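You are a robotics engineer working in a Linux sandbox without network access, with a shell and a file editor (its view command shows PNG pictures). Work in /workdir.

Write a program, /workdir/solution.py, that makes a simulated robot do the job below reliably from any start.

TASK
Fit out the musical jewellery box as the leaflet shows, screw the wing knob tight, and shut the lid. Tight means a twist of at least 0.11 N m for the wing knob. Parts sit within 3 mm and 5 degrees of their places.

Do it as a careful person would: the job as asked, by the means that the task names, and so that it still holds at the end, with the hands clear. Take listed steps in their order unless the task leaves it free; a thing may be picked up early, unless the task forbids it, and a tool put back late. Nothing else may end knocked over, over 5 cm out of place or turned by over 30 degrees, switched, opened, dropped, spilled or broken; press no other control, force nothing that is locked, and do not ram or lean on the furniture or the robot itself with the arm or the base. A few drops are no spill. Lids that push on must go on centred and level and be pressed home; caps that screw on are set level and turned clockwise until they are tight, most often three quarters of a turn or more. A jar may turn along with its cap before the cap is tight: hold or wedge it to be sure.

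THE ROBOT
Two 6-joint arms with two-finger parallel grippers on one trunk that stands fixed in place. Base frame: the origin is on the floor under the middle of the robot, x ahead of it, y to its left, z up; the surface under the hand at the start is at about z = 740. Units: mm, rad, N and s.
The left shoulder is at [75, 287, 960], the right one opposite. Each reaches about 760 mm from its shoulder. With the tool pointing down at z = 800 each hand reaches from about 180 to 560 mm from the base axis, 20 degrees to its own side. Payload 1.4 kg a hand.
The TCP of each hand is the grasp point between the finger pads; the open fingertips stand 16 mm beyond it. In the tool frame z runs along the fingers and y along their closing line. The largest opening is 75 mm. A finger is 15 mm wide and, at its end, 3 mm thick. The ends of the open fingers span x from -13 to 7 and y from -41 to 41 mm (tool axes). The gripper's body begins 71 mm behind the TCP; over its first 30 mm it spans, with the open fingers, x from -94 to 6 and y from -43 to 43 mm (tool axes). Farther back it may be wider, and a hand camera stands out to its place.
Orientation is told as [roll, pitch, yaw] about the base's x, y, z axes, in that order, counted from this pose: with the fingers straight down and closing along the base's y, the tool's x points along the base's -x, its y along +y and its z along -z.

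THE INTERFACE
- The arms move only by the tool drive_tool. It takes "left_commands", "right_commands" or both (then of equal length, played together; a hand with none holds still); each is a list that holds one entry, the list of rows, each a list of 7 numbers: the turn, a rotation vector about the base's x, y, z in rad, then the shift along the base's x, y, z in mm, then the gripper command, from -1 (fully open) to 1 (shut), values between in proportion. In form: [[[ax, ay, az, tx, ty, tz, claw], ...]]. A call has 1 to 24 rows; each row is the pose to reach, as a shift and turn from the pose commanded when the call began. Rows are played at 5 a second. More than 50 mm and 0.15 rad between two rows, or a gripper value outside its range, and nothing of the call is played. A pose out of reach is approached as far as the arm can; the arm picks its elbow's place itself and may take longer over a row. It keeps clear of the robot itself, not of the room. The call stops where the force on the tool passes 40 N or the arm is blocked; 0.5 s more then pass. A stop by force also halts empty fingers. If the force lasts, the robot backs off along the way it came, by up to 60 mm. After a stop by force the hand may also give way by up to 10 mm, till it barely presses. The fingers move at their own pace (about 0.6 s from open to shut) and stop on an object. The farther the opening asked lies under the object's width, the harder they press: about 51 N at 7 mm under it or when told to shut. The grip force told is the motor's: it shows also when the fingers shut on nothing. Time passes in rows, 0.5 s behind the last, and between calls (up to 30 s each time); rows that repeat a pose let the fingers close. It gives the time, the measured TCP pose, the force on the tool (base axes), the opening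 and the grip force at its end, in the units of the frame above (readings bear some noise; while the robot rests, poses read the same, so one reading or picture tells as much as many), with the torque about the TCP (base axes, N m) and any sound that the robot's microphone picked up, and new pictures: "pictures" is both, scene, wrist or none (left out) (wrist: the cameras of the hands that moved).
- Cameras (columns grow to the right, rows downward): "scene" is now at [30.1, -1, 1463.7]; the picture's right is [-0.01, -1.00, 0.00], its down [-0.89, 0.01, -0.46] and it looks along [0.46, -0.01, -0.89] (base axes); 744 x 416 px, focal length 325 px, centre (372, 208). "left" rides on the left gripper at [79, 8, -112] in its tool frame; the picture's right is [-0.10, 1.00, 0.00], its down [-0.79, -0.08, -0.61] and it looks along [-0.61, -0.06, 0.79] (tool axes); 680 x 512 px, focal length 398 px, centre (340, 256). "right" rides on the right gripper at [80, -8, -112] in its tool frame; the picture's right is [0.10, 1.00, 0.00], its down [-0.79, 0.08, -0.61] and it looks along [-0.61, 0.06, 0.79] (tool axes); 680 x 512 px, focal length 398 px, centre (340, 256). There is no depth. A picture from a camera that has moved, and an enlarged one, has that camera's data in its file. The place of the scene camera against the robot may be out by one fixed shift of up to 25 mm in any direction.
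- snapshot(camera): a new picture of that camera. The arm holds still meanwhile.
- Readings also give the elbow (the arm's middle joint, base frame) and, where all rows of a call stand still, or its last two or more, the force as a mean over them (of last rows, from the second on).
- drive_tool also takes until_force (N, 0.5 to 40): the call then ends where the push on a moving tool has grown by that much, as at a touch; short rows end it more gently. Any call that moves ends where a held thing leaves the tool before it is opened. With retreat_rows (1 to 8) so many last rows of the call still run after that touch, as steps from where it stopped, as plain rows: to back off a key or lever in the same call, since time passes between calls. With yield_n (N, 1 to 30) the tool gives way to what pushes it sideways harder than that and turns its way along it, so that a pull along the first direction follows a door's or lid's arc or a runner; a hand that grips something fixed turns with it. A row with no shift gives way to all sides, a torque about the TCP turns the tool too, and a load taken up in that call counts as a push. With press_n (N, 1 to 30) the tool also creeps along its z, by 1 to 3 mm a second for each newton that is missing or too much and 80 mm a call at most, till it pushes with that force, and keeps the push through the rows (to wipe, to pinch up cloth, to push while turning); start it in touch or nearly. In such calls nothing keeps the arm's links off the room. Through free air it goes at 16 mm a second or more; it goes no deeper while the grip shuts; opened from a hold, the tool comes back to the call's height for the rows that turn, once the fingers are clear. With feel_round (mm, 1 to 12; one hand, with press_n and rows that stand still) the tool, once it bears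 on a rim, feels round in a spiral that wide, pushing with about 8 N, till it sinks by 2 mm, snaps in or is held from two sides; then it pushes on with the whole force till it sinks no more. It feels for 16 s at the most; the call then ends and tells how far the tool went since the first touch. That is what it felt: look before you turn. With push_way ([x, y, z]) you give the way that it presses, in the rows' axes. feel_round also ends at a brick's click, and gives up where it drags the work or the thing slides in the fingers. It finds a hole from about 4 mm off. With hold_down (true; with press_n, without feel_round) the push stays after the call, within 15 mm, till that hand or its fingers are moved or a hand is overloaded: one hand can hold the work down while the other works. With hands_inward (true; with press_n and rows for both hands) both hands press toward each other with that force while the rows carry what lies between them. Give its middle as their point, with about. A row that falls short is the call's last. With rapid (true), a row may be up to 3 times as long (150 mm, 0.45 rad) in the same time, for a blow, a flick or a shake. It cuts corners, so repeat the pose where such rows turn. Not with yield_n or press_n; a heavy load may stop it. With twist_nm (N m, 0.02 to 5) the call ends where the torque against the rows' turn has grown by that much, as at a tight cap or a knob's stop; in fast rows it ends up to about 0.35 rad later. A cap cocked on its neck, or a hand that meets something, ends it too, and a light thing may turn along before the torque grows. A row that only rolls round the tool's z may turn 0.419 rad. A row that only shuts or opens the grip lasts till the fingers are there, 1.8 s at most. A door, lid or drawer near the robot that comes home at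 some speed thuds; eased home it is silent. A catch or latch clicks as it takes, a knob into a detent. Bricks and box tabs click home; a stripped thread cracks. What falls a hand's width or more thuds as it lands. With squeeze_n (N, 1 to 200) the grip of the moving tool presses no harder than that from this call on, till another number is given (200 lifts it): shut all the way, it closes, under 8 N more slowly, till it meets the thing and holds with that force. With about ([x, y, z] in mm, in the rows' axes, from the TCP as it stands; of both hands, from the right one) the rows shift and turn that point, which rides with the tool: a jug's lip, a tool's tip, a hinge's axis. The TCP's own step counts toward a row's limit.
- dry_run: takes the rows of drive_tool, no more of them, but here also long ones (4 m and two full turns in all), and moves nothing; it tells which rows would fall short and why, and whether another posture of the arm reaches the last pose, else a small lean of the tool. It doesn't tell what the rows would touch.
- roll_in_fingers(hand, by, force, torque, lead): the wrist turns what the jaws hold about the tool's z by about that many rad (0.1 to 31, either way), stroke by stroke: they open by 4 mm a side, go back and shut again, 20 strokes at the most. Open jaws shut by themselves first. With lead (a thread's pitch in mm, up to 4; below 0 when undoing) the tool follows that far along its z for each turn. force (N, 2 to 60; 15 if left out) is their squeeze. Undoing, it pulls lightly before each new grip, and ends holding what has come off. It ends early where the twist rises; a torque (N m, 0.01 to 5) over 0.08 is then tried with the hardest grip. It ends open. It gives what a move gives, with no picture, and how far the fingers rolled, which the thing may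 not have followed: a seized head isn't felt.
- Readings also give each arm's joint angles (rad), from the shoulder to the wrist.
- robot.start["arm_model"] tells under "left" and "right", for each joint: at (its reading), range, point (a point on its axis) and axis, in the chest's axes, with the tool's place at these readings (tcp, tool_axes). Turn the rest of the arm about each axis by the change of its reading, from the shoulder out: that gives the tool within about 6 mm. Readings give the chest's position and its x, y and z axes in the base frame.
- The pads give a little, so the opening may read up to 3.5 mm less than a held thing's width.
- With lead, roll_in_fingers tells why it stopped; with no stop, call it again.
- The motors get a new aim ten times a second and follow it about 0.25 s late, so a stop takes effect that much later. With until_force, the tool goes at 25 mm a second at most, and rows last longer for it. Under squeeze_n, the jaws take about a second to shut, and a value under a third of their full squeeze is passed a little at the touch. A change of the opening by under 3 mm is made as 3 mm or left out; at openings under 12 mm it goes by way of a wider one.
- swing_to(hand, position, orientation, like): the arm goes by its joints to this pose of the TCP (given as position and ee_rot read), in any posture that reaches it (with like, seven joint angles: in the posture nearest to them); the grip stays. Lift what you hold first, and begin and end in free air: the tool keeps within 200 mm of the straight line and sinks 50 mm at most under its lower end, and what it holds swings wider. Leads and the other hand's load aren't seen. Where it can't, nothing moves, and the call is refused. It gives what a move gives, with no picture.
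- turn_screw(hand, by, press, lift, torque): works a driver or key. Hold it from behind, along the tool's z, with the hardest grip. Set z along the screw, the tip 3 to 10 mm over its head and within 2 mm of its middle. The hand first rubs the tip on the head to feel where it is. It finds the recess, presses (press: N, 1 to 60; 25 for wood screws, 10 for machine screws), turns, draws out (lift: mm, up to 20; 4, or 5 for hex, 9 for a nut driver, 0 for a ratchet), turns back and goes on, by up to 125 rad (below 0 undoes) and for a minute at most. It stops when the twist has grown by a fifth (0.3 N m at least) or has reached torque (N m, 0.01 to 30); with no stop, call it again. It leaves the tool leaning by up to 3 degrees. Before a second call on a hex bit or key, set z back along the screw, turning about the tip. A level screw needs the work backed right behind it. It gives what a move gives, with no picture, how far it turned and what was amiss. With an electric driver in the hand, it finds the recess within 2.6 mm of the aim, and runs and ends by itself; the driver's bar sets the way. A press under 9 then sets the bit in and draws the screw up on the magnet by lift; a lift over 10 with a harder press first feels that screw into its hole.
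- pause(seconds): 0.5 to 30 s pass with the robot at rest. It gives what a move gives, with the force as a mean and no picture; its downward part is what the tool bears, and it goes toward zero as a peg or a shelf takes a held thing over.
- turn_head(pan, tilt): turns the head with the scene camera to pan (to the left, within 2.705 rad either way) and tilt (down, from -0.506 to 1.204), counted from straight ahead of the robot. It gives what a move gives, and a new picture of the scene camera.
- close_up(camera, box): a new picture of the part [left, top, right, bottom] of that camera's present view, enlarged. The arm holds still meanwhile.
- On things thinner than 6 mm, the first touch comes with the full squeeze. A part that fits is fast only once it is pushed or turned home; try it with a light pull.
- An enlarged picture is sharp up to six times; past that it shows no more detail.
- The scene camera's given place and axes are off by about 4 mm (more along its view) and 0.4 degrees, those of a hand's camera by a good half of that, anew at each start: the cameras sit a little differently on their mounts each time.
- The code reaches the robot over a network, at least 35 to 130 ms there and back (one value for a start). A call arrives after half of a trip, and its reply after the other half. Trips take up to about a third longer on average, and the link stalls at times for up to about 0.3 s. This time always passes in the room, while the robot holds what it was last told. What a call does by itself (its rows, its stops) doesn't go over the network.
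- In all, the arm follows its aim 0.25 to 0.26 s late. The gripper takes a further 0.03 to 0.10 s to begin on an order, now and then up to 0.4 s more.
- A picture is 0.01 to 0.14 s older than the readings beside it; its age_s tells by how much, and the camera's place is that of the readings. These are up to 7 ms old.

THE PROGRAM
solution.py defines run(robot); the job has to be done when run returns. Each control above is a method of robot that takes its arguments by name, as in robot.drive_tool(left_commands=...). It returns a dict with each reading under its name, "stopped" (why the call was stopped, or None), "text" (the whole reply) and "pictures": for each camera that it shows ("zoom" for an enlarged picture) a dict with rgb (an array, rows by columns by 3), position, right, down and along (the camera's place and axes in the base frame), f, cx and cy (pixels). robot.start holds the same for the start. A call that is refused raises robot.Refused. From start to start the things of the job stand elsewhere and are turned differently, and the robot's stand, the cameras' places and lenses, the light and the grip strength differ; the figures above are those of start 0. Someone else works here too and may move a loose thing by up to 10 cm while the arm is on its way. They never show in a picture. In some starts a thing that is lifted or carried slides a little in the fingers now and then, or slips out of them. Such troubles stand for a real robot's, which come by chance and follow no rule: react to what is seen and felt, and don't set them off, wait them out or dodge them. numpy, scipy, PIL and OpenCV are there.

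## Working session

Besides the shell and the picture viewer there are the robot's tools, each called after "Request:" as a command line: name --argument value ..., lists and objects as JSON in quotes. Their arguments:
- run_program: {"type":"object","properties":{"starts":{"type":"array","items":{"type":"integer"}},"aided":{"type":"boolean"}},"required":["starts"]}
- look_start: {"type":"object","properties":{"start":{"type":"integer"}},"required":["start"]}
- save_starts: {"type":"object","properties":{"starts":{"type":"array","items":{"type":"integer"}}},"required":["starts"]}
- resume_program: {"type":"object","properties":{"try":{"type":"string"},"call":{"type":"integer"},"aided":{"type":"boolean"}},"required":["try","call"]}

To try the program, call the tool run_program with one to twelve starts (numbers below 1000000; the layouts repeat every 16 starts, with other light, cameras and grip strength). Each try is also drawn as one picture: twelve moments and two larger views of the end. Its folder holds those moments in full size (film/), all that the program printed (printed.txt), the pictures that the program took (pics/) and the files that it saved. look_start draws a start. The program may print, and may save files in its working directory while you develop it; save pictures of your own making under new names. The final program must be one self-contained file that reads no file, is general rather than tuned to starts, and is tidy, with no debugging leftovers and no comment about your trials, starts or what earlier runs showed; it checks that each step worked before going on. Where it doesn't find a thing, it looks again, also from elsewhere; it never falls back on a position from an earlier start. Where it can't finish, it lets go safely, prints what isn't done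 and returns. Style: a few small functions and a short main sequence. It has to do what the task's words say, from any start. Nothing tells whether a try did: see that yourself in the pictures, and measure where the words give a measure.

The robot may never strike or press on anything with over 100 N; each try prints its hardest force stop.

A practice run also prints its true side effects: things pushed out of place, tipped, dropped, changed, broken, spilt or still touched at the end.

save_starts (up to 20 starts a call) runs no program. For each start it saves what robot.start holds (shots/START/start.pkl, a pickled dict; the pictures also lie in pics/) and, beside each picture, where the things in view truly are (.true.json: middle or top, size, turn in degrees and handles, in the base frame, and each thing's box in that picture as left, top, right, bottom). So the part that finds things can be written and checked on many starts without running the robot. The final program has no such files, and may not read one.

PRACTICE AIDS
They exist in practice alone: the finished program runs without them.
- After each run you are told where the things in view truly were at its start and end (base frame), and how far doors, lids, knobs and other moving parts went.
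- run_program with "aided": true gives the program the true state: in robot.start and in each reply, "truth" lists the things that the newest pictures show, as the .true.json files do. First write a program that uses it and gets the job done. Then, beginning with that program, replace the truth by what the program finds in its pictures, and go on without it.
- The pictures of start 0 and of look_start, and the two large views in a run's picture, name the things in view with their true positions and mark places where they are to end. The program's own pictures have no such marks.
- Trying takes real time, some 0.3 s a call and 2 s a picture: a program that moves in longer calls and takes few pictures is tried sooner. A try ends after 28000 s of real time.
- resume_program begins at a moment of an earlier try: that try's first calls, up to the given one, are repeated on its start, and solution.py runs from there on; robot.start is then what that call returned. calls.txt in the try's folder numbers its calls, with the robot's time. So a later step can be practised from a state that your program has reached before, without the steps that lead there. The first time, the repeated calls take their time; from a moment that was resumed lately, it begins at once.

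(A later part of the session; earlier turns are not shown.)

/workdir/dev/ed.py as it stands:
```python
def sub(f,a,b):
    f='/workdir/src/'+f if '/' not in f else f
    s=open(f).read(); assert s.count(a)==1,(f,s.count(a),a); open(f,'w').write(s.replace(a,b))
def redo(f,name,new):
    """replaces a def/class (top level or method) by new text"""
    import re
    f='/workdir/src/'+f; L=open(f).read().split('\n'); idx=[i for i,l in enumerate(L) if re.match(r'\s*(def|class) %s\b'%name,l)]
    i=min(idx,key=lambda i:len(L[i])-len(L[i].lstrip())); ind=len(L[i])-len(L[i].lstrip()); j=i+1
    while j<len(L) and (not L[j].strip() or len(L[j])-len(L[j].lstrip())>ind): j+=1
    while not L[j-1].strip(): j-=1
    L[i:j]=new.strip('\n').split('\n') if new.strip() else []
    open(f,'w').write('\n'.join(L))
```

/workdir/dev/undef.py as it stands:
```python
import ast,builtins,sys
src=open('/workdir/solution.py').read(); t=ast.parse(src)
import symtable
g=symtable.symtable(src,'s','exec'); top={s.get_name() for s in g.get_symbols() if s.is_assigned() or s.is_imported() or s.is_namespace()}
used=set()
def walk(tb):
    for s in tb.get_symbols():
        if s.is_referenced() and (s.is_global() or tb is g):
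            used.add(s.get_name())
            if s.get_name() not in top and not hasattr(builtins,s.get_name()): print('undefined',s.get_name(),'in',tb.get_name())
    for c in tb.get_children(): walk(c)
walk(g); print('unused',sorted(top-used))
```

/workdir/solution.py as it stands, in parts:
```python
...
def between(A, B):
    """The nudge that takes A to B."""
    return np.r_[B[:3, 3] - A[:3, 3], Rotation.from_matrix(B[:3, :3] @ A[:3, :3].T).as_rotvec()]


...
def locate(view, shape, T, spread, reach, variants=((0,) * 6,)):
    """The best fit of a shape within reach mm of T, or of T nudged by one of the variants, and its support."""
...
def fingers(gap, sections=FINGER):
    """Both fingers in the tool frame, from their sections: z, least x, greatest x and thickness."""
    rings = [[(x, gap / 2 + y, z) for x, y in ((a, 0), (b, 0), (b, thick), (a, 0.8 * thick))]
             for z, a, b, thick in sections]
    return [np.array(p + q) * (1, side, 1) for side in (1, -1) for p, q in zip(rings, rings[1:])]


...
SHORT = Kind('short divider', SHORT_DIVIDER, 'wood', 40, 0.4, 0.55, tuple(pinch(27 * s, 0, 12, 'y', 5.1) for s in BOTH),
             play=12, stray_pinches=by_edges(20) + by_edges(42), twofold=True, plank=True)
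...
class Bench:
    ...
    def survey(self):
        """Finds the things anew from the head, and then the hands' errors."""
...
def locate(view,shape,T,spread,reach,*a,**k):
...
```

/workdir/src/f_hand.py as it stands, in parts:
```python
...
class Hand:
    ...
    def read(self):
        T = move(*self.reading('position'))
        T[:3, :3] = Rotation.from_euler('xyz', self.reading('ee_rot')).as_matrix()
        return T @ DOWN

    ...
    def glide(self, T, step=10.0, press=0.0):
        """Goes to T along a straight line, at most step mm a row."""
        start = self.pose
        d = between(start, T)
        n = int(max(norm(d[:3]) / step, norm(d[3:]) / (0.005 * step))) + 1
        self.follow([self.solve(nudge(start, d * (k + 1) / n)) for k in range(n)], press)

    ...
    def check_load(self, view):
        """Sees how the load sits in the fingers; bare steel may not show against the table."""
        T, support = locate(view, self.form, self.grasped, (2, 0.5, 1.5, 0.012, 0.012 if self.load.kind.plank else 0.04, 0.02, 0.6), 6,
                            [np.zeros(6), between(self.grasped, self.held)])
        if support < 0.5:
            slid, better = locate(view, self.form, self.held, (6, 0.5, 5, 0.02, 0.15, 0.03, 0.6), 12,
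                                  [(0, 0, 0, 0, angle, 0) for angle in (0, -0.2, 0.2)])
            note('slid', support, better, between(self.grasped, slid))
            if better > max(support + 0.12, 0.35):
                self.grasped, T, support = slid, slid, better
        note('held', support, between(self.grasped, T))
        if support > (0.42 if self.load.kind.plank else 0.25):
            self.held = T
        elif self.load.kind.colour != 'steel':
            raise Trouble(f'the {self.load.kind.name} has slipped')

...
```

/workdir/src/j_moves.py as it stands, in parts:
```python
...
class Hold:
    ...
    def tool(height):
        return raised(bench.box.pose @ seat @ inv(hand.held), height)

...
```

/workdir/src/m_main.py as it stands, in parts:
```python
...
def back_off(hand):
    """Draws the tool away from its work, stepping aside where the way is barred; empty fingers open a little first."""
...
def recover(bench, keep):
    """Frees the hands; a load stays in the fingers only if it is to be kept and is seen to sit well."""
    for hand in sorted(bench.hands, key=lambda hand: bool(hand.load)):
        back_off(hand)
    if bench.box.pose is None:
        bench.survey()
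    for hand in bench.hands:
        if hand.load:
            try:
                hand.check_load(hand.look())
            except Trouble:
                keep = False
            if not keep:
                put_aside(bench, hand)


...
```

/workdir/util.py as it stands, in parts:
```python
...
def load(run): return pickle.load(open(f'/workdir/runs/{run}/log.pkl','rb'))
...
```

```bash
cd /workdir; cat runs/058_start166/notes.txt | cut -c1-200 | sed -n 140,260p; echo; grep -h -B1 -A0 "slid" runs/05[4-8]_*/notes.txt | grep slid | awk '{ if ($5 > $4+0.12 && $5 > 0.35) print }' | head -50
```

```text
312 447s held 0.75 [-1.6 0.0 -1.1 -0.5 -0.1 -1.5]
312 447s sight box 0.67 [0.9 0.5 1.5 -0.0 -0.1 0.1]
312 447s aims [3.6 0.  0. ] [ 1.68 -0.03  0.  ]
326 463s peck [1.5 0.8 7.0 0.9 -1.9 -0.2] [-1.4 0.2 -0.6 0.8 -1.0 -0.2] 3.40 [0.06, 0.02, 0.0]
327 463s held 0.80 [-1.9 -0.0 -1.0 -0.6 -0.0 -1.5]
327 463s sight box 0.66 [-0.9 -0.4 -1.5 0.0 0.1 -0.0]
327 463s miss -1 [ 2.   -0.28  1.47] [ 0.42 -0.77  0.  ] 0.76
329 466s held 0.77 [-1.8 -0.0 -1.1 -0.6 -0.1 -1.5]
329 466s sight box 0.66 [1.0 0.5 1.7 0.1 -0.2 0.1]
329 466s aims [4.2 0.  0. ] [3.18 0.7  0.  ]
343 482s peck [0.5 0.5 5.8 0.7 -1.8 -0.2] [-2.6 0.5 -0.5 0.8 -0.9 -0.2] 4.00 [0.14, 0.01, 0.02]
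344 482s held 0.80 [-1.9 0.0 -1.1 -0.7 -0.0 -1.6]
344 482s sight box 0.66 [-1.1 0.1 -1.8 -0.1 0.3 -0.1]
344 482s miss -1 [ 3.04 -0.69  2.21] [ 0.01 -2.16  0.  ] 0.65
346 485s held 0.80 [-1.9 -0.0 -1.0 -0.6 -0.0 -1.6]
346 485s sight box 0.67 [0.8 0.4 1.8 0.0 -0.2 0.1]
346 485s aims [4.8 0.  0. ] [4.39 1.72 0.  ]
359 500s peck [2.7 0.9 9.2 0.8 -2.2 -0.1] [0.6 3.2 5.7 1.8 -1.6 -0.1] 5.20 [0.1, 0.01, -0.01]
360 500s held 0.73 [-1.1 0.0 -0.9 -0.4 -0.0 -1.4]
360 500s sight box 0.62 [-0.3 -1.1 -2.2 -0.1 0.3 -0.1]
360 500s miss -1 [0.66 3.2  9.7 ] [-3.11 -1.77  0.  ] -4.97
362 503s held 0.73 [-1.3 0.0 -0.8 -0.4 -0.0 -1.3]
362 503s sight box 0.65 [0.9 0.7 1.7 -0.0 0.0 -0.0]
362 503s aims [5. 0. 0.] [6.7 1.9 0. ]
375 519s peck [0.8 0.3 5.8 0.9 -2.6 -0.3] [0.3 1.3 -6.7 0.8 -2.2 -0.3] 1.20 [-0.02, 0.01, -0.01]
376 521s down 0 [3.3 -0.8 18.0 0.7 -1.1 -0.3] [0.1, 0.05, -0.03]
377 523s down 3 [3.2 -1.2 16.0 0.8 -0.2 -0.4] [0.34, -0.03, 0.0]
379 524s held 0.75 [-1.9 0.1 -1.2 -0.4 -0.0 -1.3]
379 524s sight box 0.62 [2.4 3.3 -0.2 0.2 -0.0 -1.1]
379 524s release [1.6 -4.1 18.5 0.9 -0.1 0.6]
381 527s held 0.53 [-0.2 -0.1 -0.5 -0.0 -0.1 -0.4]
381 527s sight box 0.62 [1.1 -1.7 1.3 0.2 -0.2 -0.1]
381 527s aims [5. 0. 0.] [5.   0.25 0.  ]
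393 541s peck [2.1 0.5 6.1 0.2 -1.0 0.0] [-2.7 0.0 -7.0 -0.1 0.3 0.0] 1.60 [0.03, 0.02, 0.01]
394 544s down 0 [0.2 -0.9 14.8 0.2 -0.2 -0.1] [-0.17, 0.07, 0.03]
395 546s down 3 [0.2 -1.5 13.9 -0.0 -0.3 -0.1] [-0.24, 0.06, -0.01]
397 546s held 0.55 [1.7 0.0 0.1 -0.1 -0.1 -0.9]
397 546s sight box 0.60 [-0.2 0.8 -1.3 -0.1 0.1 0.0]
397 546s release [1.4 -1.1 17.1 0.3 -0.8 0.2]
399 549s held 0.67 [-1.3 -0.0 -1.3 -0.3 -0.1 -1.1]
399 549s sight box 0.64 [-0.8 1.3 -0.0 -0.0 0.0 0.2]
399 549s aims [5. 0. 0.] [5.   0.25 0.  ]
403 555s peck [1.8 0.5 5.5 0.3 -0.7 0.0] [-1.6 -0.9 -7.3 0.0 0.3 -0.1] 3.50 [0.05, 0.02, 0.02]
404 557s down 0 [1.3 -3.4 17.4 0.2 -0.2 -0.2] [0.15, 0.06, 0.05]
405 559s down 3 [0.7 -4.1 15.6 0.4 0.2 -0.3] [0.34, -0.03, 0.02]
407 560s held 0.76 [-1.3 0.1 -1.9 -0.4 -0.1 -1.4]
407 560s sight box 0.59 [-0.3 0.2 0.0 -0.1 -0.0 -0.0]
407 560s release [1.6 -4.0 18.3 0.8 -0.0 -0.1]
407 560s TROUBLE the short divider does not go in
408 560s TRUTH lid [180.0] [([510.0, -24.0, 757.0], -174.0)]
410 564s held 0.75 [-2.1 0.2 -1.4 -0.6 -0.1 -1.4]
410 564s way short divider 35.68 [('right', False, 5.1, 0, 0), ('right', 15, 5.1, 21.1, 0)]
410 564s way short divider 21.55 [('right', False, 5.1, 0, 0), ('left', 60, 5.1, 21.1, 0)]
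412 569s held 0.63 [1.0 0.1 0.2 -0.5 -0.1 -1.4]
417 578s pass 0.50 [-5.6 18.9 14.0 1.6 0.1 -1.2]
419 581s pass 0.46 [1.4 1.8 -0.0 -0.5 0.8 -0.3]
427 590s seize 0.00 5.10
427 590s TROUBLE the fingers missed the short divider
428 590s TRUTH lid [180.0] [([453.0, -18.0, 757.0], -168.0)]
432 594s held 0.70 [-2.2 0.1 -1.5 -0.5 -0.1 -1.6]
449 620s peck [-5.6 0.4 16.9 0.0 1.0 0.2] [5.0 0.8 4.0 -0.6 0.9 -0.1] 11.10 [0.0, 0.37, 0.04]
456 630s sight box 0.45 [-57.4 4.0 -0.3 -0.1 0.1 6.6]
460 641s sight box 0.60 [1.1 -3.7 -3.6 -0.4 -0.1 -0.5]
463 648s head anchor 0.60 [2.3 1.8 -0.1 0.4 -0.1 -0.1]
463 648s stray took 66.32
463 648s rummage short divider box 0.45 [-120.1 -183.5 20.6 -21.8 -3.7 163.1]
463 648s way short divider 4.97 [('right', 15, 5.1, 37.1, 0), ('right', 0, 5.1, 21.1, 0)]
467 682s sight box 0.46 [1.1 1.8 0.8 -0.1 -0.2 0.1]
469 686s sight short divider 0.62 [-2.1 -0.3 0.6 -0.3 -0.0 0.9]
474 692s seize 3.80 5.10
477 696s held 0.60 [-0.9 -0.1 -0.3 -0.3 -0.0 -0.3]
477 696s way short divider 4.99 [('right', False, 5.1, 0, 0), ('right', 0, 5.1, 21.1, 0)]
480 703s held 0.76 [-0.4 -0.2 -0.0 0.1 -0.0 -0.3]
480 703s sight box 0.50 [-1.7 0.7 1.4 0.9 0.3 -0.1]
483 707s held 0.76 [-0.3 -0.2 -0.1 0.1 -0.0 -0.3]
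483 707s sight box 0.49 [1.0 -0.3 0.7 0.0 -0.0 -0.1]
483 707s aims [0. 0. 0.] [0. 0. 0.]
490 717s peck [4.1 2.4 12.4 0.6 -1.1 -0.1] [2.7 4.2 9.8 0.7 -0.4 -0.1] 6.50 [0.04, -0.04, 0.0]
491 717s held 0.72 [1.3 -0.0 0.4 0.1 0.1 -0.0]
491 717s sight box 0.44 [-1.7 0.8 -1.4 -0.1 0.1 0.2]
491 717s miss -1 [-2.46  5.67 11.78] [-1.45  1.63  0.  ] -7.43
493 721s held 0.72 [1.3 -0.1 0.5 0.1 0.1 -0.1]
493 721s sight box 0.45 [1.1 0.1 1.4 -0.0 -0.0 -0.1]
493 721s aims [0.6 0.  0. ] [ 1.47 -0.98  0.  ]
506 736s peck [1.3 1.4 4.2 0.1 0.2 0.1] [-1.7 1.0 -3.5 -0.2 1.1 0.2] 4.00 [-0.03, 0.0, 0.03]
507 736s held 0.68 [1.8 -0.0 0.9 0.2 0.1 -0.1]
507 736s sight box 0.45 [-0.0 -0.9 -1.2 -0.1 0.2 -0.2]
507 736s miss 1 [-0.78 -0.88 -2.7 ] [-1.61  0.19  0.  ] 1.50
509 740s held 0.67 [1.7 -0.1 1.0 0.3 0.1 -0.1]
509 740s sight box 0.44 [0.5 0.6 1.5 0.0 -0.1 0.1]
509 740s aims [0.97 0.14 0.  ] [ 0.87 -0.98  0.  ]
513 747s peck [2.3 1.2 6.9 -0.8 0.0 0.1] [-2.7 1.9 -5.1 -0.9 1.5 0.2] 3.30 [-0.01, -0.07, 0.01]
514 747s held 0.67 [2.5 0.0 1.4 0.3 0.1 0.0]
514 747s sight box 0.44 [-1.3 0.4 -1.7 -0.0 0.1 0.0]
514 747s miss 1 [-0.48 -0.75 -2.98] [-1.69  0.3   0.  ] 1.76
516 751s held 0.64 [2.7 -0.0 1.0 0.3 0.1 -0.1]
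516 751s sight box 0.44 [1.3 0.3 1.6 0.1 -0.1 0.0]
516 751s aims [0.8  0.02 0.  ] [ 0.27 -0.98  0.  ]
530 768s peck [1.9 1.7 5.0 -0.3 0.3 0.3] [1.3 1.2 3.5 -0.3 0.6 0.4] 7.30 [-0.26, -0.02, -0.02]
531 768s held 0.66 [2.1 -0.0 1.1 0.3 0.1 -0.1]
531 768s sight box 0.44 [-1.4 -0.3 -1.6 0.1 0.2 0.1]
531 768s miss 1 [-0.31  3.12  5.19] [-0.76  1.11  0.  ] -0.82
533 772s held 0.65 [2.2 -0.0 1.1 0.3 0.1 -0.1]
533 772s sight box 0.44 [1.7 0.1 1.7 -0.1 -0.1 -0.2]
533 772s aims [-0.18 -0.51  0.  ] [-0.33 -0.98  0.  ]
546 787s peck [1.7 -0.4 6.2 0.1 -0.1 -0.0] [1.3 0.6 2.7 0.3 0.3 -0.1] 5.70 [-0.17, -0.07, 0.01]
547 787s held 0.67 [1.8 -0.1 1.2 0.3 0.1 -0.1]
547 787s sight box 0.44 [-1.5 0.0 -2.0 0.0 0.1 0.2]
547 787s miss 1 [-0.01  1.95  4.21] [0.48 0.83 0.  ] -0.41
549 791s held 0.67 [1.8 -0.1 1.1 0.3 0.1 -0.1]
549 791s sight box 0.44 [0.8 0.5 1.7 -0.0 -0.1 0.0]
549 791s aims [-1.68 -0.55  0.  ] [-0.93 -0.98  0.  ]
558 803s peck [2.7 1.5 7.6 0.2 -0.7 -0.0] [-1.0 0.3 -4.4 -0.3 0.3 0.0] 2.80 [0.0, 0.0, -0.02]
559 806s down 0 [-1.4 2.7 21.2 1.9 0.9 -0.3] [-0.09, 0.06, -0.03]
560 808s down 3 [-1.4 3.2 20.3 1.9 0.8 -0.3] [-0.02, 0.07, -0.01]
562 809s held 0.70 [-1.2 -0.1 -0.7 0.3 -0.0 -0.1]
562 809s sight box 0.42 [-0.3 -0.1 -0.9 -0.0 -0.0 0.1]
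562 809s release [0.0 0.9 24.7 2.2 0.7 -0.4]
564 812s held 0.67 [1.8 -0.0 1.2 0.3 0.1 -0.1]
564 812s sight box 0.43 [-0.3 0.2 1.0 -0.1 0.0 0.0]
564 812s aims [-1.8   0.25  0.  ] [-1.8  0.   0. ]

391 625s slid 0.41 0.64 [-2.3 -0.2 -4.1 0.3 2.0 0.2]
42 96s slid 0.47 0.74 [0.1 0.2 6.8 -0.2 11.9 0.2]
42 93s slid 0.47 0.67 [3.9 0.1 9.1 -0.2 12.5 0.2]
710 1069s slid 0.45 0.63 [2.1 -0.2 -3.8 0.2 1.0 -1.0]
773 1159s slid 0.31 0.67 [6.1 0.4 0.6 -0.0 13.5 0.2]
842 1377s slid 0.44 0.59 [-4.5 -0.1 -7.4 0.1 4.5 -0.5]
757 1173s slid 0.41 0.54 [-9.4 0.1 0.1 -0.1 -2.3 0.1]
790 1214s slid 0.16 0.44 [14.9 -0.2 3.1 -0.1 -3.0 -0.5]
797 1225s slid 0.33 0.46 [11.6 -0.2 6.6 -0.2 -3.4 -0.3]
801 1231s slid 0.13 0.40 [-10.1 -0.2 -9.1 -0.4 -4.0 0.0]
859 1347s slid 0.41 0.55 [1.2 0.9 -1.5 -0.1 1.7 0.3]
890 1402s slid 0.42 0.58 [-2.8 -0.3 3.4 0.0 -0.0 -1.9]
527 794s slid 0.10 0.42 [-9.4 0.0 -4.0 -0.0 2.5 0.0]
530 799s slid 0.41 0.88 [-7.9 -0.1 -4.4 -0.1 -0.6 0.3]
560 840s slid 0.00 0.65 [3.8 -0.1 0.7 -0.1 0.6 0.2]
746 1160s slid 0.33 0.47 [1.1 -0.4 -6.7 0.2 2.3 0.5]
309 511s slid 0.41 0.54 [-0.1 0.6 3.2 1.3 2.8 -0.9]
1391 2479s slid 0.42 0.79 [-1.7 0.0 7.2 -0.5 -5.3 -0.1]
743 1106s slid 0.33 0.52 [-5.6 -0.0 -3.6 -0.1 4.9 -0.3]
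791 1197s slid 0.31 0.50 [1.7 -0.0 -4.0 -0.3 2.1 -0.4]
909 1378s slid 0.27 0.68 [-0.2 0.0 7.0 0.1 -2.3 -0.0]
416 632s slid 0.17 0.60 [-4.0 0.1 -2.8 0.0 6.2 -0.0]
742 1102s slid 0.47 0.73 [0.6 0.0 -5.7 -0.0 -0.9 -0.2]
388 578s slid 0.46 0.66 [-5.5 0.1 -2.8 0.0 6.2 -0.0]
391 585s slid 0.39 0.66 [5.3 -0.1 3.3 0.2 0.3 0.4]
441 688s slid 0.06 0.50 [-4.8 0.0 -2.0 0.0 1.9 0.0]
444 694s slid 0.40 0.57 [-0.1 -0.0 -0.4 -0.0 -0.4 -0.1]
178 279s slid 0.46 0.76 [2.8 -0.2 3.0 0.2 12.4 1.2]
668 966s slid 0.40 0.60 [3.0 0.3 -1.0 -0.1 7.2 0.1]
471 847s slid 0.35 0.62 [-4.5 0.1 -0.7 0.2 2.8 0.5]
```

```bash
cd /workdir; cat src/c_fit.py | sed -n 1,200p
```

```text
# ---------------------------------------------------------------- fitting shapes to pictures

UNSEEN = 0.2  # the edge strength that is assumed where nothing can be seen


class View:
    """A picture and the pose of its camera."""

    def __init__(self, picture):
        self.rgb, self.f = picture['rgb'], picture['f']
        self.centre = np.array([picture['cx'], picture['cy']]) - 0.5
        self.size = np.array(self.rgb.shape[1::-1])
        self.pose = move(*picture['position'])
        self.pose[:3, :3] = Rotation.from_matrix(np.c_[picture['right'], picture['down'], picture['along']]).as_matrix()
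        self.tone = cv2.GaussianBlur(np.log(self.rgb.astype(np.float32) + 20), (0, 0), 0.7)
        self.blockers, self.mask = [], np.ones(self.rgb.shape[:2], bool)

    @property
    def eye(self):
        return self.pose[:3, 3]

    def project(self, points):
        p = apply(inv(self.pose), points)
        return self.centre + self.f * p[..., :2] / np.maximum(p[..., 2:], 1)

    def on_level(self, pixels, z):
        rays = np.c_[(np.reshape(pixels, (-1, 2)) - self.centre) / self.f, np.ones(np.size(pixels) // 2)]
        rays = rays @ self.pose[:3, :3].T
        return self.eye + rays * (z - self.eye[2]) / rays[:, 2:]

    def shows(self, points, border=4):
        uv = self.project(points)
        seen = ((uv > border) & (uv < self.size - 1 - border)).all(1) & ((points - self.eye) @ self.pose[:3, 2] > 20)
        seen[seen] = self.mask[tuple(uv[seen].astype(int).T[::-1])]
        for shape, T, margin in self.blockers:
            seen[seen] = ~shape.hides(apply(inv(T), self.eye), apply(inv(T), points[seen]), margin)
        return seen

    def silhouette(self, shape, T):
        covered = np.zeros(self.mask.shape, np.uint8)
        for solid in shape.solids:
            cv2.fillConvexPoly(covered, cv2.convexHull(self.project(apply(T, solid)).astype(np.int32)), 1)
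        return covered > 0

    def sample(self, uv):
        uv = uv.astype(np.float32)
        return cv2.remap(self.tone, uv[..., 0], uv[..., 1], cv2.INTER_LINEAR, borderMode=cv2.BORDER_REPLICATE)


def contrast(step):
    """How much two neighbouring tones differ; a change of hue counts more than one of brightness."""
    grey = step.mean(-1, keepdims=True)
    return np.sqrt(grey[..., 0] ** 2 + 3 * ((step - grey) ** 2).sum(-1))


def outline(view, shape, T):
    """The edge points of a posed shape that the view shows: numbers, places, pixels and outward unit normals."""
    index = shape.edges(apply(inv(T), view.eye))
    index = index[view.shows(apply(T, shape.points[index]))]
    points = apply(T, shape.points[index])
    uv = view.project(points)
    tangent, outward = (view.project(points + 0.1 * way[index] @ T[:3, :3].T) - uv for way in (shape.along, shape.n1 + shape.n2))
    normal = tangent[:, ::-1] * (1, -1) / (np.linalg.norm(tangent, axis=1, keepdims=True) + 1e-9)
    return index, points, uv, np.copysign(1, (normal * outward).sum(1, keepdims=True)) * normal


def visible(view, shape, T):
    """The share of a posed shape's edges that the view shows."""
    return len(outline(view, shape, T)[0]) / len(shape.edges(apply(inv(T), view.eye)))


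def rarity(normal):
    """Weights, of mean one, that give the few edges in an odd direction their say."""
    sector = np.round(np.arctan2(normal[:, 1], normal[:, 0]) * 8 / np.pi).astype(int) % 8
    counts = np.bincount(sector, minlength=8)
    weight = (counts + np.roll(counts, 1) + np.roll(counts, -1) + 0.03 * len(normal))[sector] ** -0.7
    return sector, weight / weight.mean()


def edge_profiles(view, uv, normal, reach):
    """Edge strength, from 0 to 1, at whole pixels along each normal."""
    offsets = np.arange(-reach - 2, reach + 3)
    line = uv[:, None] + offsets[:, None] * normal[:, None]
    side = (normal[:, ::-1] * (1, -1))[:, None]
    tones = [view.sample(line + k * side) for k in (-1.5, 0, 1.5)]
    mean = sum(tones) / 3
    across = contrast(mean[:, 2:] - mean[:, :-2]) / 2
    along = contrast(tones[2] - tones[0])[:, 1:-1] / 3
    strength = np.maximum(across - 0.8 * along - 0.006, 0)
    return strength / (strength + 0.03), across


def match_edges(view, uv, normal, reach):
    """For each point, the offset along its normal to the likeliest edge, and how sure that edge is."""
    strength, across = edge_profiles(view, uv, normal, reach)
    peak = (across[:, 1:-1] >= across[:, 2:]) & (across[:, 1:-1] > across[:, :-2])
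    offsets = np.arange(-reach, reach + 1)
    merit = peak * strength[:, 1:-1] * np.exp(-0.5 * (offsets / (0.7 * reach)) ** 2)
    best, rows = merit.argmax(1), np.arange(len(uv))
    a, b, c = (across[rows, best + k] for k in range(3))
    fine = np.clip(0.5 * (a - c) / (a - 2 * b + c - 1e-9), -0.5, 0.5)
    return offsets[best] + fine, (peak * strength[:, 1:-1])[rows, best]


def refine(views, shape, T, spread, reaches=(10, 6, 4, 3, 2), prior=None):
    """Draws a posed shape onto the edges in the views.

    spread is the prior's doubt in mm and rad and, where a seventh is given, the pixels by which blur may swell the outline.
    Gives the pose, the share of its outline that is borne out, and the pose's information matrix."""
    prior = T if prior is None else prior
    belief = np.diag(1 / np.r_[spread, 1e-4][:7] ** 2)
    support, information = 0.0, belief
    for reach in reaches:
        rows, offsets, sure = [], [], []
        for view in views:
            _, points, uv, normal = outline(view, shape, T)
            if len(uv):
                offset, weight = match_edges(view, uv, normal, reach)
                local = apply(inv(view.pose), points)
                slope = np.c_[normal, -(normal * local[:, :2]).sum(1) / local[:, 2]] * view.f / local[:, 2:]
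                slope = slope @ view.pose[:3, :3].T
                rows.append(np.c_[slope, np.cross(points - T[:3, 3], slope), np.ones(len(uv))])
                offsets.append(offset)
                sure.append(weight * rarity(normal)[1])
        if sum(map(len, rows)) < 10:
            return T, 0.0, belief[:6, :6]
        rows, offsets, sure = np.vstack(rows), np.concatenate(offsets), np.concatenate(sure)
        d, back = np.zeros(7), np.r_[between(T, prior), 0]
        for scale in reach * np.array([0.7, 0.45, 0.3, 0.22]):
            weight = sure / (1 + ((offsets - rows @ d) / scale) ** 2) ** 2 / max(1.0, 2 * scale) ** 2
            information = belief + rows.T @ (rows * weight[:, None])
            d = np.linalg.solve(information, rows.T @ (weight * offsets) + belief @ back)
        support = float(np.mean(sure * np.exp(-0.5 * (offsets - rows @ d) ** 2)))
        T = nudge(T, d[:6])
    return T, support, information[:6, :6]


def edge_maps(tone):
    """Edge strength, from 0 to 1, across each of eight directions."""
    gy, gx = np.gradient(tone, axis=(0, 1))
    slopes = np.array([contrast(gx * np.cos(a) + gy * np.sin(a)) for a in np.arange(8) * np.pi / 8], np.float32)
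    maps = np.maximum(slopes - np.roll(slopes, 4, 0) - 0.006, 0)
    return maps / (maps + 0.04)


def slide_onto(view, shape, T, reach, turns=(0.0,), grain=1.2, keep=3):
    """The best few poses among those that are T slid across the view and turned about the vertical."""
    poses = [nudge(T, np.array([0, 0, 0, 0, 0, angle])) for angle in turns]
    drawn = [(M, *outline(view, shape, M)[1:]) for M in poses]
    drawn = [item for item in drawn if len(item[1]) > 10]
    if not drawn:
        return []
    scale = view.f / np.mean([apply(inv(view.pose), points)[:, 2].mean() for _, points, _, _ in drawn])
    cell = max(1.0, grain * scale)
    n = int(np.ceil(reach * scale / cell))
    spanned = np.vstack([uv for _, _, uv, _ in drawn])
    corner = spanned.min(0) - (n + 2) * cell
    grid = corner + cell * np.moveaxis(np.indices((np.ptp(spanned, axis=0) / cell).astype(int) + 2 * n + 6), 0, -1)
    grid = grid.transpose(1, 0, 2).astype(np.float32)
    tone = cv2.remap(cv2.GaussianBlur(view.tone, (0, 0), 0.45 * cell), grid, None, cv2.INTER_LINEAR)
    seen = ndimage.minimum_filter(cv2.remap(view.mask.astype(np.uint8), grid, None, cv2.INTER_NEAREST), 5) > 0
    windows = sliding_window_view(np.where(seen, edge_maps(tone), UNSEEN), (2 * n + 1, 2 * n + 1), (1, 2))
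    found = []
    for M, _, uv, normal in drawn:
        thin = 1 + len(uv) // 300
        col, row = (np.round((uv[::thin] - corner) / cell).astype(int) - n).T
        sector, weight = rarity(normal[::thin])
        score = np.average(windows[sector, row, col], axis=0, weights=weight)
        for r, c in np.argwhere((score == ndimage.maximum_filter(score, 5)) & (score > 0.75 * score.max())):
            found.append((score[r, c], move(*view.pose[:3, :2] @ (c - n, r - n) * cell / scale) @ M))
    return [M for _, M in sorted(found, key=lambda item: -item[0])[:keep]]


def locate(view, shape, T, spread, reach, variants=((0,) * 6,)):
    """The best fit of a shape within reach mm of T, or of T nudged by one of the variants, and its support."""
    def best(guesses):
        rough = sorted((refine([view], shape, M, spread, (9, 6, 4), T) for M in guesses), key=lambda fit: -fit[1])
        return max((refine([view], shape, M, spread, (4, 3, 2, 2), T) for M, _, _ in rough[:3]), key=lambda fit: fit[1])

    grain = max(0.8, shape.radius / 60)
    starts = [nudge(T, np.array(d)) for d in variants]
    fit = best([T] + [M for start in starts for M in slide_onto(view, shape, start, reach, grain=grain, keep=2)])
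    for _ in range(3):
        rival = best(neighbours(view, shape, fit[0], fit[2])) if fit[1] else fit
        if rival[1] < fit[1] + 0.01:
            break
        fit = rival
    return fit[:2]


def neighbours(view, shape, T, information):
    """Poses that put the outline some pixels away, since a fit may have caught on an edge next to the right one."""
    _, points, uv, normal = outline(view, shape, T)
    units = np.array([1, 1, 1, *[1 / shape.radius] * 3])
    for way in np.linalg.eigh(information * units * units[:, None])[1].T * units:
        moved = view.project(apply(nudge(T, way) @ inv(T), points)) - uv
        size = min(1 / (np.sqrt(np.mean((moved * normal).sum(1) ** 2)) + 1e-6), 0.012 * shape.radius + 0.2)
        yield from (nudge(T, pixels * size * way) for pixels in (-12, -5, 5, 12))
```

```bash
cd /workdir; for f in $(grep -l "^42 9.s slid" runs/05[4-8]_*/notes.txt); do echo $f; grep -A14 -B3 "^42 9.s slid" $f | cut -c1-170; done
```

```text
runs/054_start36/notes.txt
39 85s slid 0.48 0.43 [0.8 -5.3 2.1 14.5 9.4 8.2]
39 85s held 0.48 [-1.6 0.4 -0.7 0.1 0.5 1.5]
39 85s way earring pad 9.40 [('right', False, 51.8, 0, 0), ('right', 55, 51.8, 67.8, 0)]
42 96s slid 0.47 0.74 [0.1 0.2 6.8 -0.2 11.9 0.2]
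42 96s held 0.74 [0.0 0.0 0.0 0.0 0.0 0.0]
56 113s peck [5.2 3.7 6.9 0.5 -0.6 0.1] [0.8 -2.2 -5.4 -0.9 1.0 -0.3] 5.90 [0.04, -0.01, 0.03]
60 118s way earring pad 5.85 [('right', 20, 62, 75, 0), ('right', 20, 62, 75, 10)]
64 126s sight earring pad 0.72 [1.8 1.1 -5.5 -0.1 0.7 0.5]
66 129s sight earring pad 0.69 [0.4 0.8 0.3 -0.1 0.1 0.2]
72 136s seize 46.40 62
75 140s held 0.75 [0.7 0.0 -0.1 0.1 0.4 -0.1]
75 140s way earring pad 5.43 [('right', False, 62, 0, 0), ('right', 20, 62, 75, 10)]
78 147s held 0.73 [0.7 -0.0 -0.1 0.1 0.5 -0.3]
78 147s sight box 0.70 [-3.7 1.1 3.9 0.7 -0.1 -0.3]
81 150s held 0.73 [0.6 0.0 -0.2 0.1 0.1 -0.2]
81 150s sight box 0.70 [0.7 1.2 2.1 0.2 -0.2 0.1]
81 150s aims [0. 0. 0.] [0. 0. 0.]
92 165s peck [1.7 1.3 6.0 0.5 -0.7 -0.1] [-0.5 -0.9 -9.5 -0.3 0.2 -0.2] 0.40 [-0.03, -0.03, 0.03]
runs/054_start4/notes.txt
39 85s slid 0.49 0.45 [-4.0 -5.0 -1.6 14.3 -1.0 11.0]
39 85s held 0.49 [0.2 0.3 2.2 0.3 1.0 0.4]
39 85s way earring pad 11.62 [('right', False, 51.8, 0, 0), ('right', 56, 51.8, 67.8, 9)]
42 93s slid 0.47 0.67 [3.9 0.1 9.1 -0.2 12.5 0.2]
42 93s held 0.67 [0.0 0.0 0.0 0.0 0.0 0.0]
42 93s sight box 0.68 [-2.1 1.0 -1.4 0.5 0.1 -0.3]
45 99s held 0.74 [-0.2 -0.0 0.4 0.0 -0.0 -0.4]
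45 99s sight box 0.64 [0.7 -1.1 -1.4 -0.1 0.1 -0.3]
45 99s aims [0. 0. 0.] [0. 0. 0.]
51 107s peck [3.2 0.9 9.8 0.1 -0.9 0.1] [-4.5 -1.0 -10.0 -0.5 1.4 0.2] 0.90 [0.04, -0.01, 0.03]
52 108s down 0 [-0.3 0.3 9.8 -0.0 0.3 -0.2] [-0.02, 0.05, 0.02]
54 109s held 0.63 [-0.0 0.0 0.1 0.0 0.0 -0.1]
54 109s sight box 0.37 [-32.1 -0.6 0.8 -0.1 -0.1 -1.1]
54 109s TROUBLE the box is not where it was
55 109s TRUTH lid [180.0] [([521.0, 61.0, 757.0], -85.0)]
68 122s survey []
72 140s learn left 0.70 [0.3 0.4 0.2 -0.0 -0.1 0.1]
73 140s held 0.76 [-0.1 -0.0 0.2 0.0 -0.0 0.0]
```

```bash
cd /workdir; python3 - <<'E'
import glob,re
for f in sorted(glob.glob('runs/0[3-5]*_start*/notes.txt')):
    kind=None
    L=open(f).read().split('\n')
    for i,l in enumerate(L):
        p=l.split()
        if len(p)>3 and p[2]=='way': kind=' '.join(p[3:5])
        if len(p)>4 and p[2]=='slid' and kind and 'divider' in kind:
            try: a,b=float(p[3]),float(p[4])
            except: continue
            if b>max(a+.12,.35):
                nxt=[m for m in L[i:i+60] if 'TROUBLE' in m or 'TRUTH' in m][:1]
                print(f[5:-10],kind,l[:70],'|',nxt[0][:70] if nxt else '')
E
```

```text
047_start85 short divider 75 117s slid 0.44 0.72 [12.3 0.0 1.1 0.8 -0.3 0.1] | 75 117s TROUBLE no hand can move the short divider
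054_start1 short divider 391 625s slid 0.41 0.64 [-2.3 -0.2 -4.1 0.3 2.0 0.2] | 441 689s TRUTH short divider [35.  -0.2 19. ] 0 {'tilt': 0, 'foot_top_
058_start166 short divider 178 279s slid 0.46 0.76 [2.8 -0.2 3.0 0.2 12.4 1.2] | 210 317s TROUBLE the short divider has slipped
058_start166 short divider 668 966s slid 0.40 0.60 [3.0 0.3 -1.0 -0.1 7.2 0.1] | 696 1012s TROUBLE the box is not where it was
```

```bash
cd /workdir; python3 - <<'E'
import glob,re
for f in sorted(glob.glob('runs/0[4-5]*_start*/notes.txt')):
    step=None; out=[]
    for l in open(f):
        if ' STEP ' in l: step=l.split('STEP')[1].strip()
        if 'TROUBLE' in l and step and 'divider' in step: out.append(l.split('TROUBLE')[1].strip()[:45].replace('the ',''))
    if out: print(f[5:-10], out[:5])
E
```

```text
042_start38 ['no hand can move short divider', 'no hand can move short divider', 'no hand can move short divider', 'no hand can move short divider', 'no hand can move short divider']
047_start80 ['a move was cut short: stopped in row 1 (left ', 'no long divider is to be seen', 'no long divider is to be seen', 'no long divider is to be seen', 'no long divider is to be seen']
047_start85 ['no hand can move short divider', 'no hand can move short divider', 'no hand can move short divider', 'no hand can move short divider', 'no hand can move short divider']
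047_start93 ['long divider does not go in', 'short divider does not go in', 'short divider does not go in', 'short divider does not go in', 'short divider does not go in']
050_start133 ['short divider does not go in', 'short divider does not go in', 'short divider does not go in']
050_start137 ['short divider has slipped out', 'no short divider is to be seen', 'no short divider is to be seen', 'no short divider is to be seen', 'no short divider is to be seen']
053_start1 ['short divider has slipped out (injected)', 'no hand can take short divider', 'fingers missed short divider', 'fingers missed short divider']
054_start0 ['long divider has slipped out (injected)', 'long divider does not go in', 'long divider does not go in', 'short divider has slipped out (injected)', 'fingers missed short divider']
054_start1 ['long divider has slipped out (injected)', 'short divider has slipped out (injected)', 'short divider does not go in', 'short divider does not go in']
054_start12 ['short divider has slipped out (injected)', 'fingers missed short divider']
054_start13 ['short divider has slipped out (injected)']
054_start2 ['long divider has slipped out (injected)']
054_start5 ['long divider does not go in', 'long divider does not go in', 'long divider does not go in', 'there is no room for long divider', 'there is no room for long divider']
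054_start7 ['short divider has slipped out (injected)', 'short divider does not go in', 'short divider does not go in']
054_start9 ['long divider has slipped out (injected)', 'fingers missed long divider', 'fingers missed short divider', 'short divider has slipped out (injected)', 'fingers missed short divider']
056_start146 ['fingers missed short divider']
057_start162 ['fingers missed short divider']
058_start163 ['long divider does not go in']
058_start166 ['short divider has slipped', 'short divider does not go in', 'fingers missed short divider', 'box is not where it was', 'box is not where it was']
```

```bash
cd /workdir; for r in 058_start163 054_start7 054_start1; do echo == $r; awk '/STEP fit the movement/{exit} {print}' runs/$r/notes.txt | grep -E "TROUBLE|STEP|way|seize|release|slid|TRUTH (long|short)" | cut -c1-150; done; sed -n 1,60p runs/058_start163/notes.txt | grep -E "peck|held|down|miss" | cut -c1-150 | head -30
```

```text
== 058_start163
0 0s STEP fit the long divider
24 51s way long divider 4.47 [('right', 30, 5.1, 37.1, 0), ('right', 30, 5.1, 21.1, 0)]
39 72s seize 4.00 5.10
42 76s way long divider 3.15 [('right', False, 5.1, 0, 0), ('right', 30, 5.1, 21.1, 0)]
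162 216s TROUBLE the long divider does not go in
181 246s way long divider 10.91 [('right', False, 5.1, 0, 0), ('right', 26, 5.1, 21.1, 0)]
207 286s release [-0.5 -0.9 1.3 -0.5 0.3 -0.0]
214 294s TRUTH long divider [-1.1 -0.9 19. ] 0 {'tilt': 0, 'foot_top_z': [746.0, 772.0]}
214 294s STEP fit the short divider
214 294s way short divider 1.62 [('right', 10, 5.1, 37.1, 0), ('right', 10, 5.1, 21.1, 0)]
226 311s seize 4.00 5.10
229 315s way short divider 1.07 [('right', False, 5.1, 0, 0), ('right', 10, 5.1, 21.1, 0)]
244 335s release [-0.1 0.5 0.6 0.0 0.3 0.5]
251 344s TRUTH short divider [34.  -1.4 19. ] 0 {'tilt': 0, 'foot_top_z': [746.0, 772.0]}
251 344s STEP fit the short divider
251 344s way short divider 4.28 [('right', 30, 5.1, 37.1, 0), ('right', 30, 5.1, 21.1, 0)]
266 365s seize 4.00 5.10
269 368s way short divider 3.13 [('right', False, 5.1, 0, 0), ('right', 30, 5.1, 21.1, 0)]
302 410s release [-0.3 -0.7 0.9 -0.1 0.3 -0.0]
309 420s TRUTH short divider [-35.1  -0.6  19. ] 0 {'tilt': 0, 'foot_top_z': [746.0, 772.0]}
== 054_start7
0 0s STEP fit the long divider
24 45s way long divider 1.99 [('left', 10, 5.1, 37.1, 0), ('left', 10, 5.1, 21.1, 0)]
36 67s seize 4.00 5.10
39 71s way long divider 1.90 [('left', False, 5.1, 0, 0), ('left', 10, 5.1, 21.1, 0)]
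56 93s release [0.5 0.3 2.1 -0.2 -0.0 -0.0]
63 102s TRUTH long divider [ 0.  0. 19.] 0 {'tilt': 0, 'foot_top_z': [746.0, 772.0]}
63 102s STEP fit the short divider
63 102s way short divider 2.14 [('left', 10, 5.1, 37.1, 0), ('left', 10, 5.1, 21.1, 0)]
73 118s seize 4.00 5.10
76 121s way short divider 2.19 [('left', False, 5.1, 0, 0), ('left', 9, 5.1, 21.1, 0)]
92 143s release [-0.8 0.0 1.4 -0.0 0.4 -0.2]
99 152s TRUTH short divider [35.1 -0.4 19. ] 0 {'tilt': 0, 'foot_top_z': [746.0, 772.0]}
99 152s STEP fit the short divider
99 152s way short divider 1.46 [('left', 0, 5.1, 37.1, 0), ('left', 0, 5.1, 21.1, 0)]
109 166s seize 4.00 5.10
113 172s TROUBLE the short divider has slipped out (injected)
126 194s way short divider 4.69 [('left', 18, 5.1, 37.1, 0), ('left', 20, 5.1, 21.1, 0)]
137 230s seize 4.00 5.10
140 234s way short divider 3.12 [('left', False, 5.1, 0, 0), ('left', 20, 5.1, 21.1, 0)]
295 429s TROUBLE the short divider does not go in
298 432s way short divider 12.07 [('left', False, 5.1, 0, 0), ('left', 20, 5.1, 21.1, 0)]
428 592s release [-4.9 -0.5 8.5 -0.5 0.7 -0.7]
588 788s TROUBLE the short divider does not go in
623 845s way short divider 1.68 [('right', 11, 5.1, 37.1, 0), ('right', 10, 5.1, 21.1, 0)]
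633 876s seize 4.10 5.10
636 879s way short divider 1.50 [('right', False, 5.1, 0, 0), ('right', 10, 5.1, 21.1, 0)]
649 898s release [0.0 0.6 2.0 0.0 -0.2 0.1]
656 907s TRUTH short divider [-35.1   0.4  19. ] 0 {'tilt': 0, 'foot_top_z': [746.0, 772.0]}
== 054_start1
0 0s STEP fit the long divider
24 48s way long divider 1.52 [('right', 10, 5.1, 37.1, 0), ('right', 10, 5.1, 21.1, 0)]
34 62s seize 4.10 5.10
37 66s way long divider 1.14 [('right', False, 5.1, 0, 0), ('right', 10, 5.1, 21.1, 0)]
41 74s TROUBLE the long divider has slipped out (injected)
54 95s way long divider 1.50 [('right', 7, 5.1, 37.1, 0), ('right', 0, 5.1, 21.1, 0)]
66 141s seize 4.10 5.10
69 145s way long divider 1.18 [('right', False, 5.1, 0, 0), ('right', 1, 5.1, 21.1, 0)]
84 162s release [-0.4 0.8 1.4 0.2 0.2 -0.0]
91 170s TRUTH long divider [ 1. -1. 19.] 0 {'tilt': 0, 'foot_top_z': [746.0, 772.0]}
91 170s STEP fit the short divider
91 170s way short divider 1.06 [('right', 0, 5.1, 37.1, 0), ('right', 0, 5.1, 21.1, 0)]
105 187s seize 4.10 5.10
108 191s way short divider 0.87 [('right', False, 5.1, 0, 0), ('right', 0, 5.1, 21.1, 0)]
112 197s TROUBLE the short divider has slipped out (injected)
125 220s way short divider inf None
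125 220s way short divider 15.47 [('left', 28, 26, 58, 0), ('right', 20, 5.1, 21.1, 0)]
137 266s seize 25.20 26
140 270s way short divider inf None
140 270s way short divider 13.33 [('left', False, 26, 0, 0), ('right', 30, 5.1, 21.1, 0)]
154 299s seize 3.70 5.10
158 308s way short divider 4.71 [('right', False, 5.1, 0, 0), ('right', 30, 5.1, 21.1, 0)]
260 427s release [-3.5 0.3 8.1 -0.4 0.4 0.5]
280 452s release [-3.9 -0.1 8.0 -0.3 0.7 0.5]
293 469s release [-4.1 -0.3 8.2 -0.1 0.4 0.5]
293 469s TROUBLE the short divider does not go in
296 472s way short divider 13.65 [('right', False, 5.1, 0, 0), ('right', 30, 5.1, 21.1, 0)]
312 491s release [-4.6 -0.3 8.2 -0.4 0.5 0.2]
324 506s release [-4.9 -0.2 7.9 -0.3 0.9 0.3]
339 526s release [-3.8 -0.0 8.5 -0.3 0.6 0.5]
339 526s TROUBLE the short divider does not go in
372 581s way short divider 7.41 [('left', 21, 5.1, 37.1, 0), ('left', 20, 5.1, 21.1, 0)]
388 621s seize 4.10 5.10
391 625s slid 0.41 0.64 [-2.3 -0.2 -4.1 0.3 2.0 0.2]
391 625s way short divider 12.08 [('left', False, 5.1, 0, 0), ('left', 18, 5.1, 21.1, 0)]
434 680s release [0.4 -0.4 3.5 0.0 0.1 0.2]
441 689s TRUTH short divider [35.  -0.2 19. ] 0 {'tilt': 0, 'foot_top_z': [746.0, 772.0]}
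441 689s STEP fit the short divider
441 689s way short divider 1.13 [('right', 0, 5.1, 37.1, 0), ('right', 0, 5.1, 21.1, 0)]
459 720s seize 4.10 5.10
462 724s way short divider 0.91 [('right', False, 5.1, 0, 0), ('right', 0, 5.1, 21.1, 0)]
476 742s release [0.1 0.3 -0.4 -0.1 0.4 0.2]
483 752s TRUTH short divider [-35.   -0.8  19. ] 1 {'tilt': 0, 'foot_top_z': [746.0, 772.0]}
42 76s held 0.53 [-2.7 0.2 -1.4 -0.1 -0.2 -0.3]
45 82s held 0.58 [-2.4 0.1 -1.1 0.2 0.1 0.2]
48 86s held 0.60 [-2.5 0.1 -1.0 0.3 -0.0 0.2]
58 98s peck [7.2 1.8 11.5 0.4 -2.1 0.1] [-0.8 -0.1 -5.1 0.1 0.7 -0.0] 5.10 [0.35, 0.01, -0.05]
59 98s held 0.64 [-2.5 0.0 -1.1 0.4 -0.2 0.2]
59 98s miss 1 [ 0.7  -0.65 -4.31] [ 1.03 -3.45  0.  ] 5.12
61 100s held 0.61 [-2.4 0.0 -1.4 0.2 -0.1 0.3]
69 110s peck [5.9 0.9 10.1 0.4 -2.3 -0.0] [-1.9 -0.1 -4.1 0.2 0.3 -0.1] 5.60 [0.35, 0.05, 0.04]
70 110s held 0.70 [-2.5 0.1 -1.3 0.1 0.1 0.2]
70 110s miss 1 [ 0.05  3.2  -3.52] [ 1.59 -1.39  0.  ] 3.97
72 112s held 0.63 [-2.5 0.1 -1.2 0.1 0.1 0.3]
77 119s peck [6.8 2.0 11.3 0.5 -2.5 0.2] [-1.7 0.6 -4.3 0.2 0.3 0.1] 5.30 [0.4, 0.05, -0.01]
78 119s held 0.72 [-2.4 0.1 -1.4 0.1 0.4 0.3]
78 119s miss 1 [ 0.08  3.05 -3.72] [ 2.85 -1.23  0.  ] 4.22
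80 121s held 0.67 [-2.6 0.0 -1.2 0.2 0.2 0.3]
88 131s peck [4.6 1.0 7.4 0.5 -1.8 0.0] [-1.6 1.4 -3.9 0.6 0.2 -0.1] 5.00 [0.35, 0.06, -0.04]
89 131s held 0.76 [-2.4 0.1 -1.3 -0.4 0.6 0.5]
89 131s miss 1 [-0.28  2.52 -2.8 ] [ 4.01 -0.9   0.  ] 3.32
91 134s held 0.66 [-2.7 0.0 -1.2 0.2 0.5 0.4]
98 142s peck [7.1 2.0 11.3 0.6 -2.4 0.1] [0.7 0.5 -4.4 0.0 -0.2 0.2] 3.70 [-0.35, -0.05, 0.03]
99 142s held 0.57 [1.3 0.2 0.7 -0.5 0.2 0.3]
99 142s miss -1 [-6.24 -2.6  -7.61] [-2.83 -8.25  0.  ] 4.45
101 145s held 0.65 [-3.1 0.1 -0.1 -0.6 1.6 0.4]
113 158s peck [4.2 0.2 6.3 0.1 -0.7 -0.0] [-0.2 -0.2 -4.3 -0.3 0.9 0.2] 5.40 [-0.36, 0.0, 0.03]
114 158s held 0.57 [0.7 0.2 0.5 -0.6 0.5 0.4]
114 158s miss -1 [-6.1   4.11 -7.72] [-5.18 -6.69  0.  ] 4.05
116 161s held 0.58 [0.7 0.2 0.7 -0.6 0.6 0.4]
120 166s peck [4.1 1.0 6.9 0.3 -1.1 0.1] [-1.1 -0.6 -4.5 0.1 0.8 -0.1] 4.70 [-0.35, -0.04, -0.04]
121 166s held 0.64 [-2.5 0.1 -1.8 0.1 -0.7 0.4]
```

```bash
cd /workdir; cp -r src old/src_058; python3 - <<'E'
exec(open('/workdir/dev/ed.py').read())
sub('f_hand.py','''        """Sees how the load sits in the fingers; bare steel may not show against the table."""
        T, support = locate(view, self.form, self.grasped, (2, 0.5, 1.5, 0.012, 0.012 if self.load.kind.plank else 0.04, 0.02, 0.6), 6,
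                            [np.zeros(6), between(self.grasped, self.held)])
        if support < 0.5:
            slid, better = locate(view, self.form, self.held, (6, 0.5, 5, 0.02, 0.15, 0.03, 0.6), 12,
                                  [(0, 0, 0, 0, angle, 0) for angle in (0, -0.2, 0.2)])
''','''        """Sees how the load sits in the fingers. A divider's pitch does not show there, nor may bare steel against the table."""
        pitch = 0 if self.load.kind.plank else 0.2
        T, support = locate(view, self.form, self.grasped, (2, 0.5, 1.5, 0.012, 0.012 + 0.14 * pitch, 0.02, 0.6), 6,
                            [np.zeros(6), between(self.grasped, self.held)])
        if support < 0.5:
            slid, better = locate(view, self.form, self.held, (6, 0.5, 5, 0.02, 0.012 + 0.7 * pitch, 0.03, 0.6), 12,
                                  [(0, 0, 0, 0, angle, 0) for angle in {0, -pitch, pitch}])
''')
sub('j_moves.py','''    for _ in range(3):
        hand.glide(tool(kind.entry + 11), 5)''','''    for _ in range(2 if kind.plank else 3):
        hand.glide(tool(kind.entry + 11), 5)''')
sub('m_main.py','''    """Frees the hands; a load stays in the fingers only if it is to be kept and is seen to sit well."""
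    for hand in sorted(bench.hands, key=lambda hand: bool(hand.load)):
        back_off(hand)
    if bench.box.pose is None:
        bench.survey()
''','''    """Frees the hands; a load stays in the fingers only if it is to be kept and is seen to sit well.

    A short divider may have turned unseen, so it is taken anew unless it was the box that moved."""
    for hand in sorted(bench.hands, key=lambda hand: bool(hand.load)):
        back_off(hand)
    if bench.box.pose is None:
        bench.survey()
    elif any(hand.load and hand.load.kind is SHORT for hand in bench.hands):
        keep = False
''')
E
sed -i "s/    for _ in range(4):\n        hand.grip(7)/X/" src/j_moves.py; cat dev/strip.py; python3 dev/strip.py; python3 dev/undef.py; wc solution.py; grep -n -E "note|spy|tell|truth|# dev|open\(|pickle" solution.py
```

```text
"""builds the final file from src/: drops practice notes"""
import ast,glob,re,sys
src=''.join(open(f).read() for f in sorted(glob.glob('/workdir/src/*.py')))
drop=set()
for n in ast.walk(ast.parse(src)):
    if isinstance(n,ast.Expr) and isinstance(n.value,ast.Call) and getattr(n.value.func,'id','') in('note','tell','spy'): drop|=set(range(n.lineno-1,n.end_lineno))
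L=[l for i,l in enumerate(src.split('\n')) if i not in drop and not l.rstrip().endswith('# dev')]
out='\n'.join(L).rstrip('\n')+'\n'; ast.parse(out)
open(sys.argv[1] if sys.argv[1:] else '/workdir/solution.py','w').write(out); print(len(L),'lines')
2463 lines
unused ['run']
  2462  17080 126042 solution.py
571:        """Takes note that the thing lies in some way near that spot."""
575:        """Takes note that the thing isn't as it was thought to be."""
703:        """Takes note that the tool truly is at T."""
855:        """Takes note that the load has turned between the pads as the point x of its foot stopped at the height z.
1294:        """Takes note of where a thing is, and with it what is in it."""
1686:        taker.glide(taker.pose @ move(*15 * ray), 2)  # up against the foot, whose distance the camera can't tell
1824:    """Takes note that a thing is at its seat, and of where to look at it from; a divider's tilt shows only from the side."""
```

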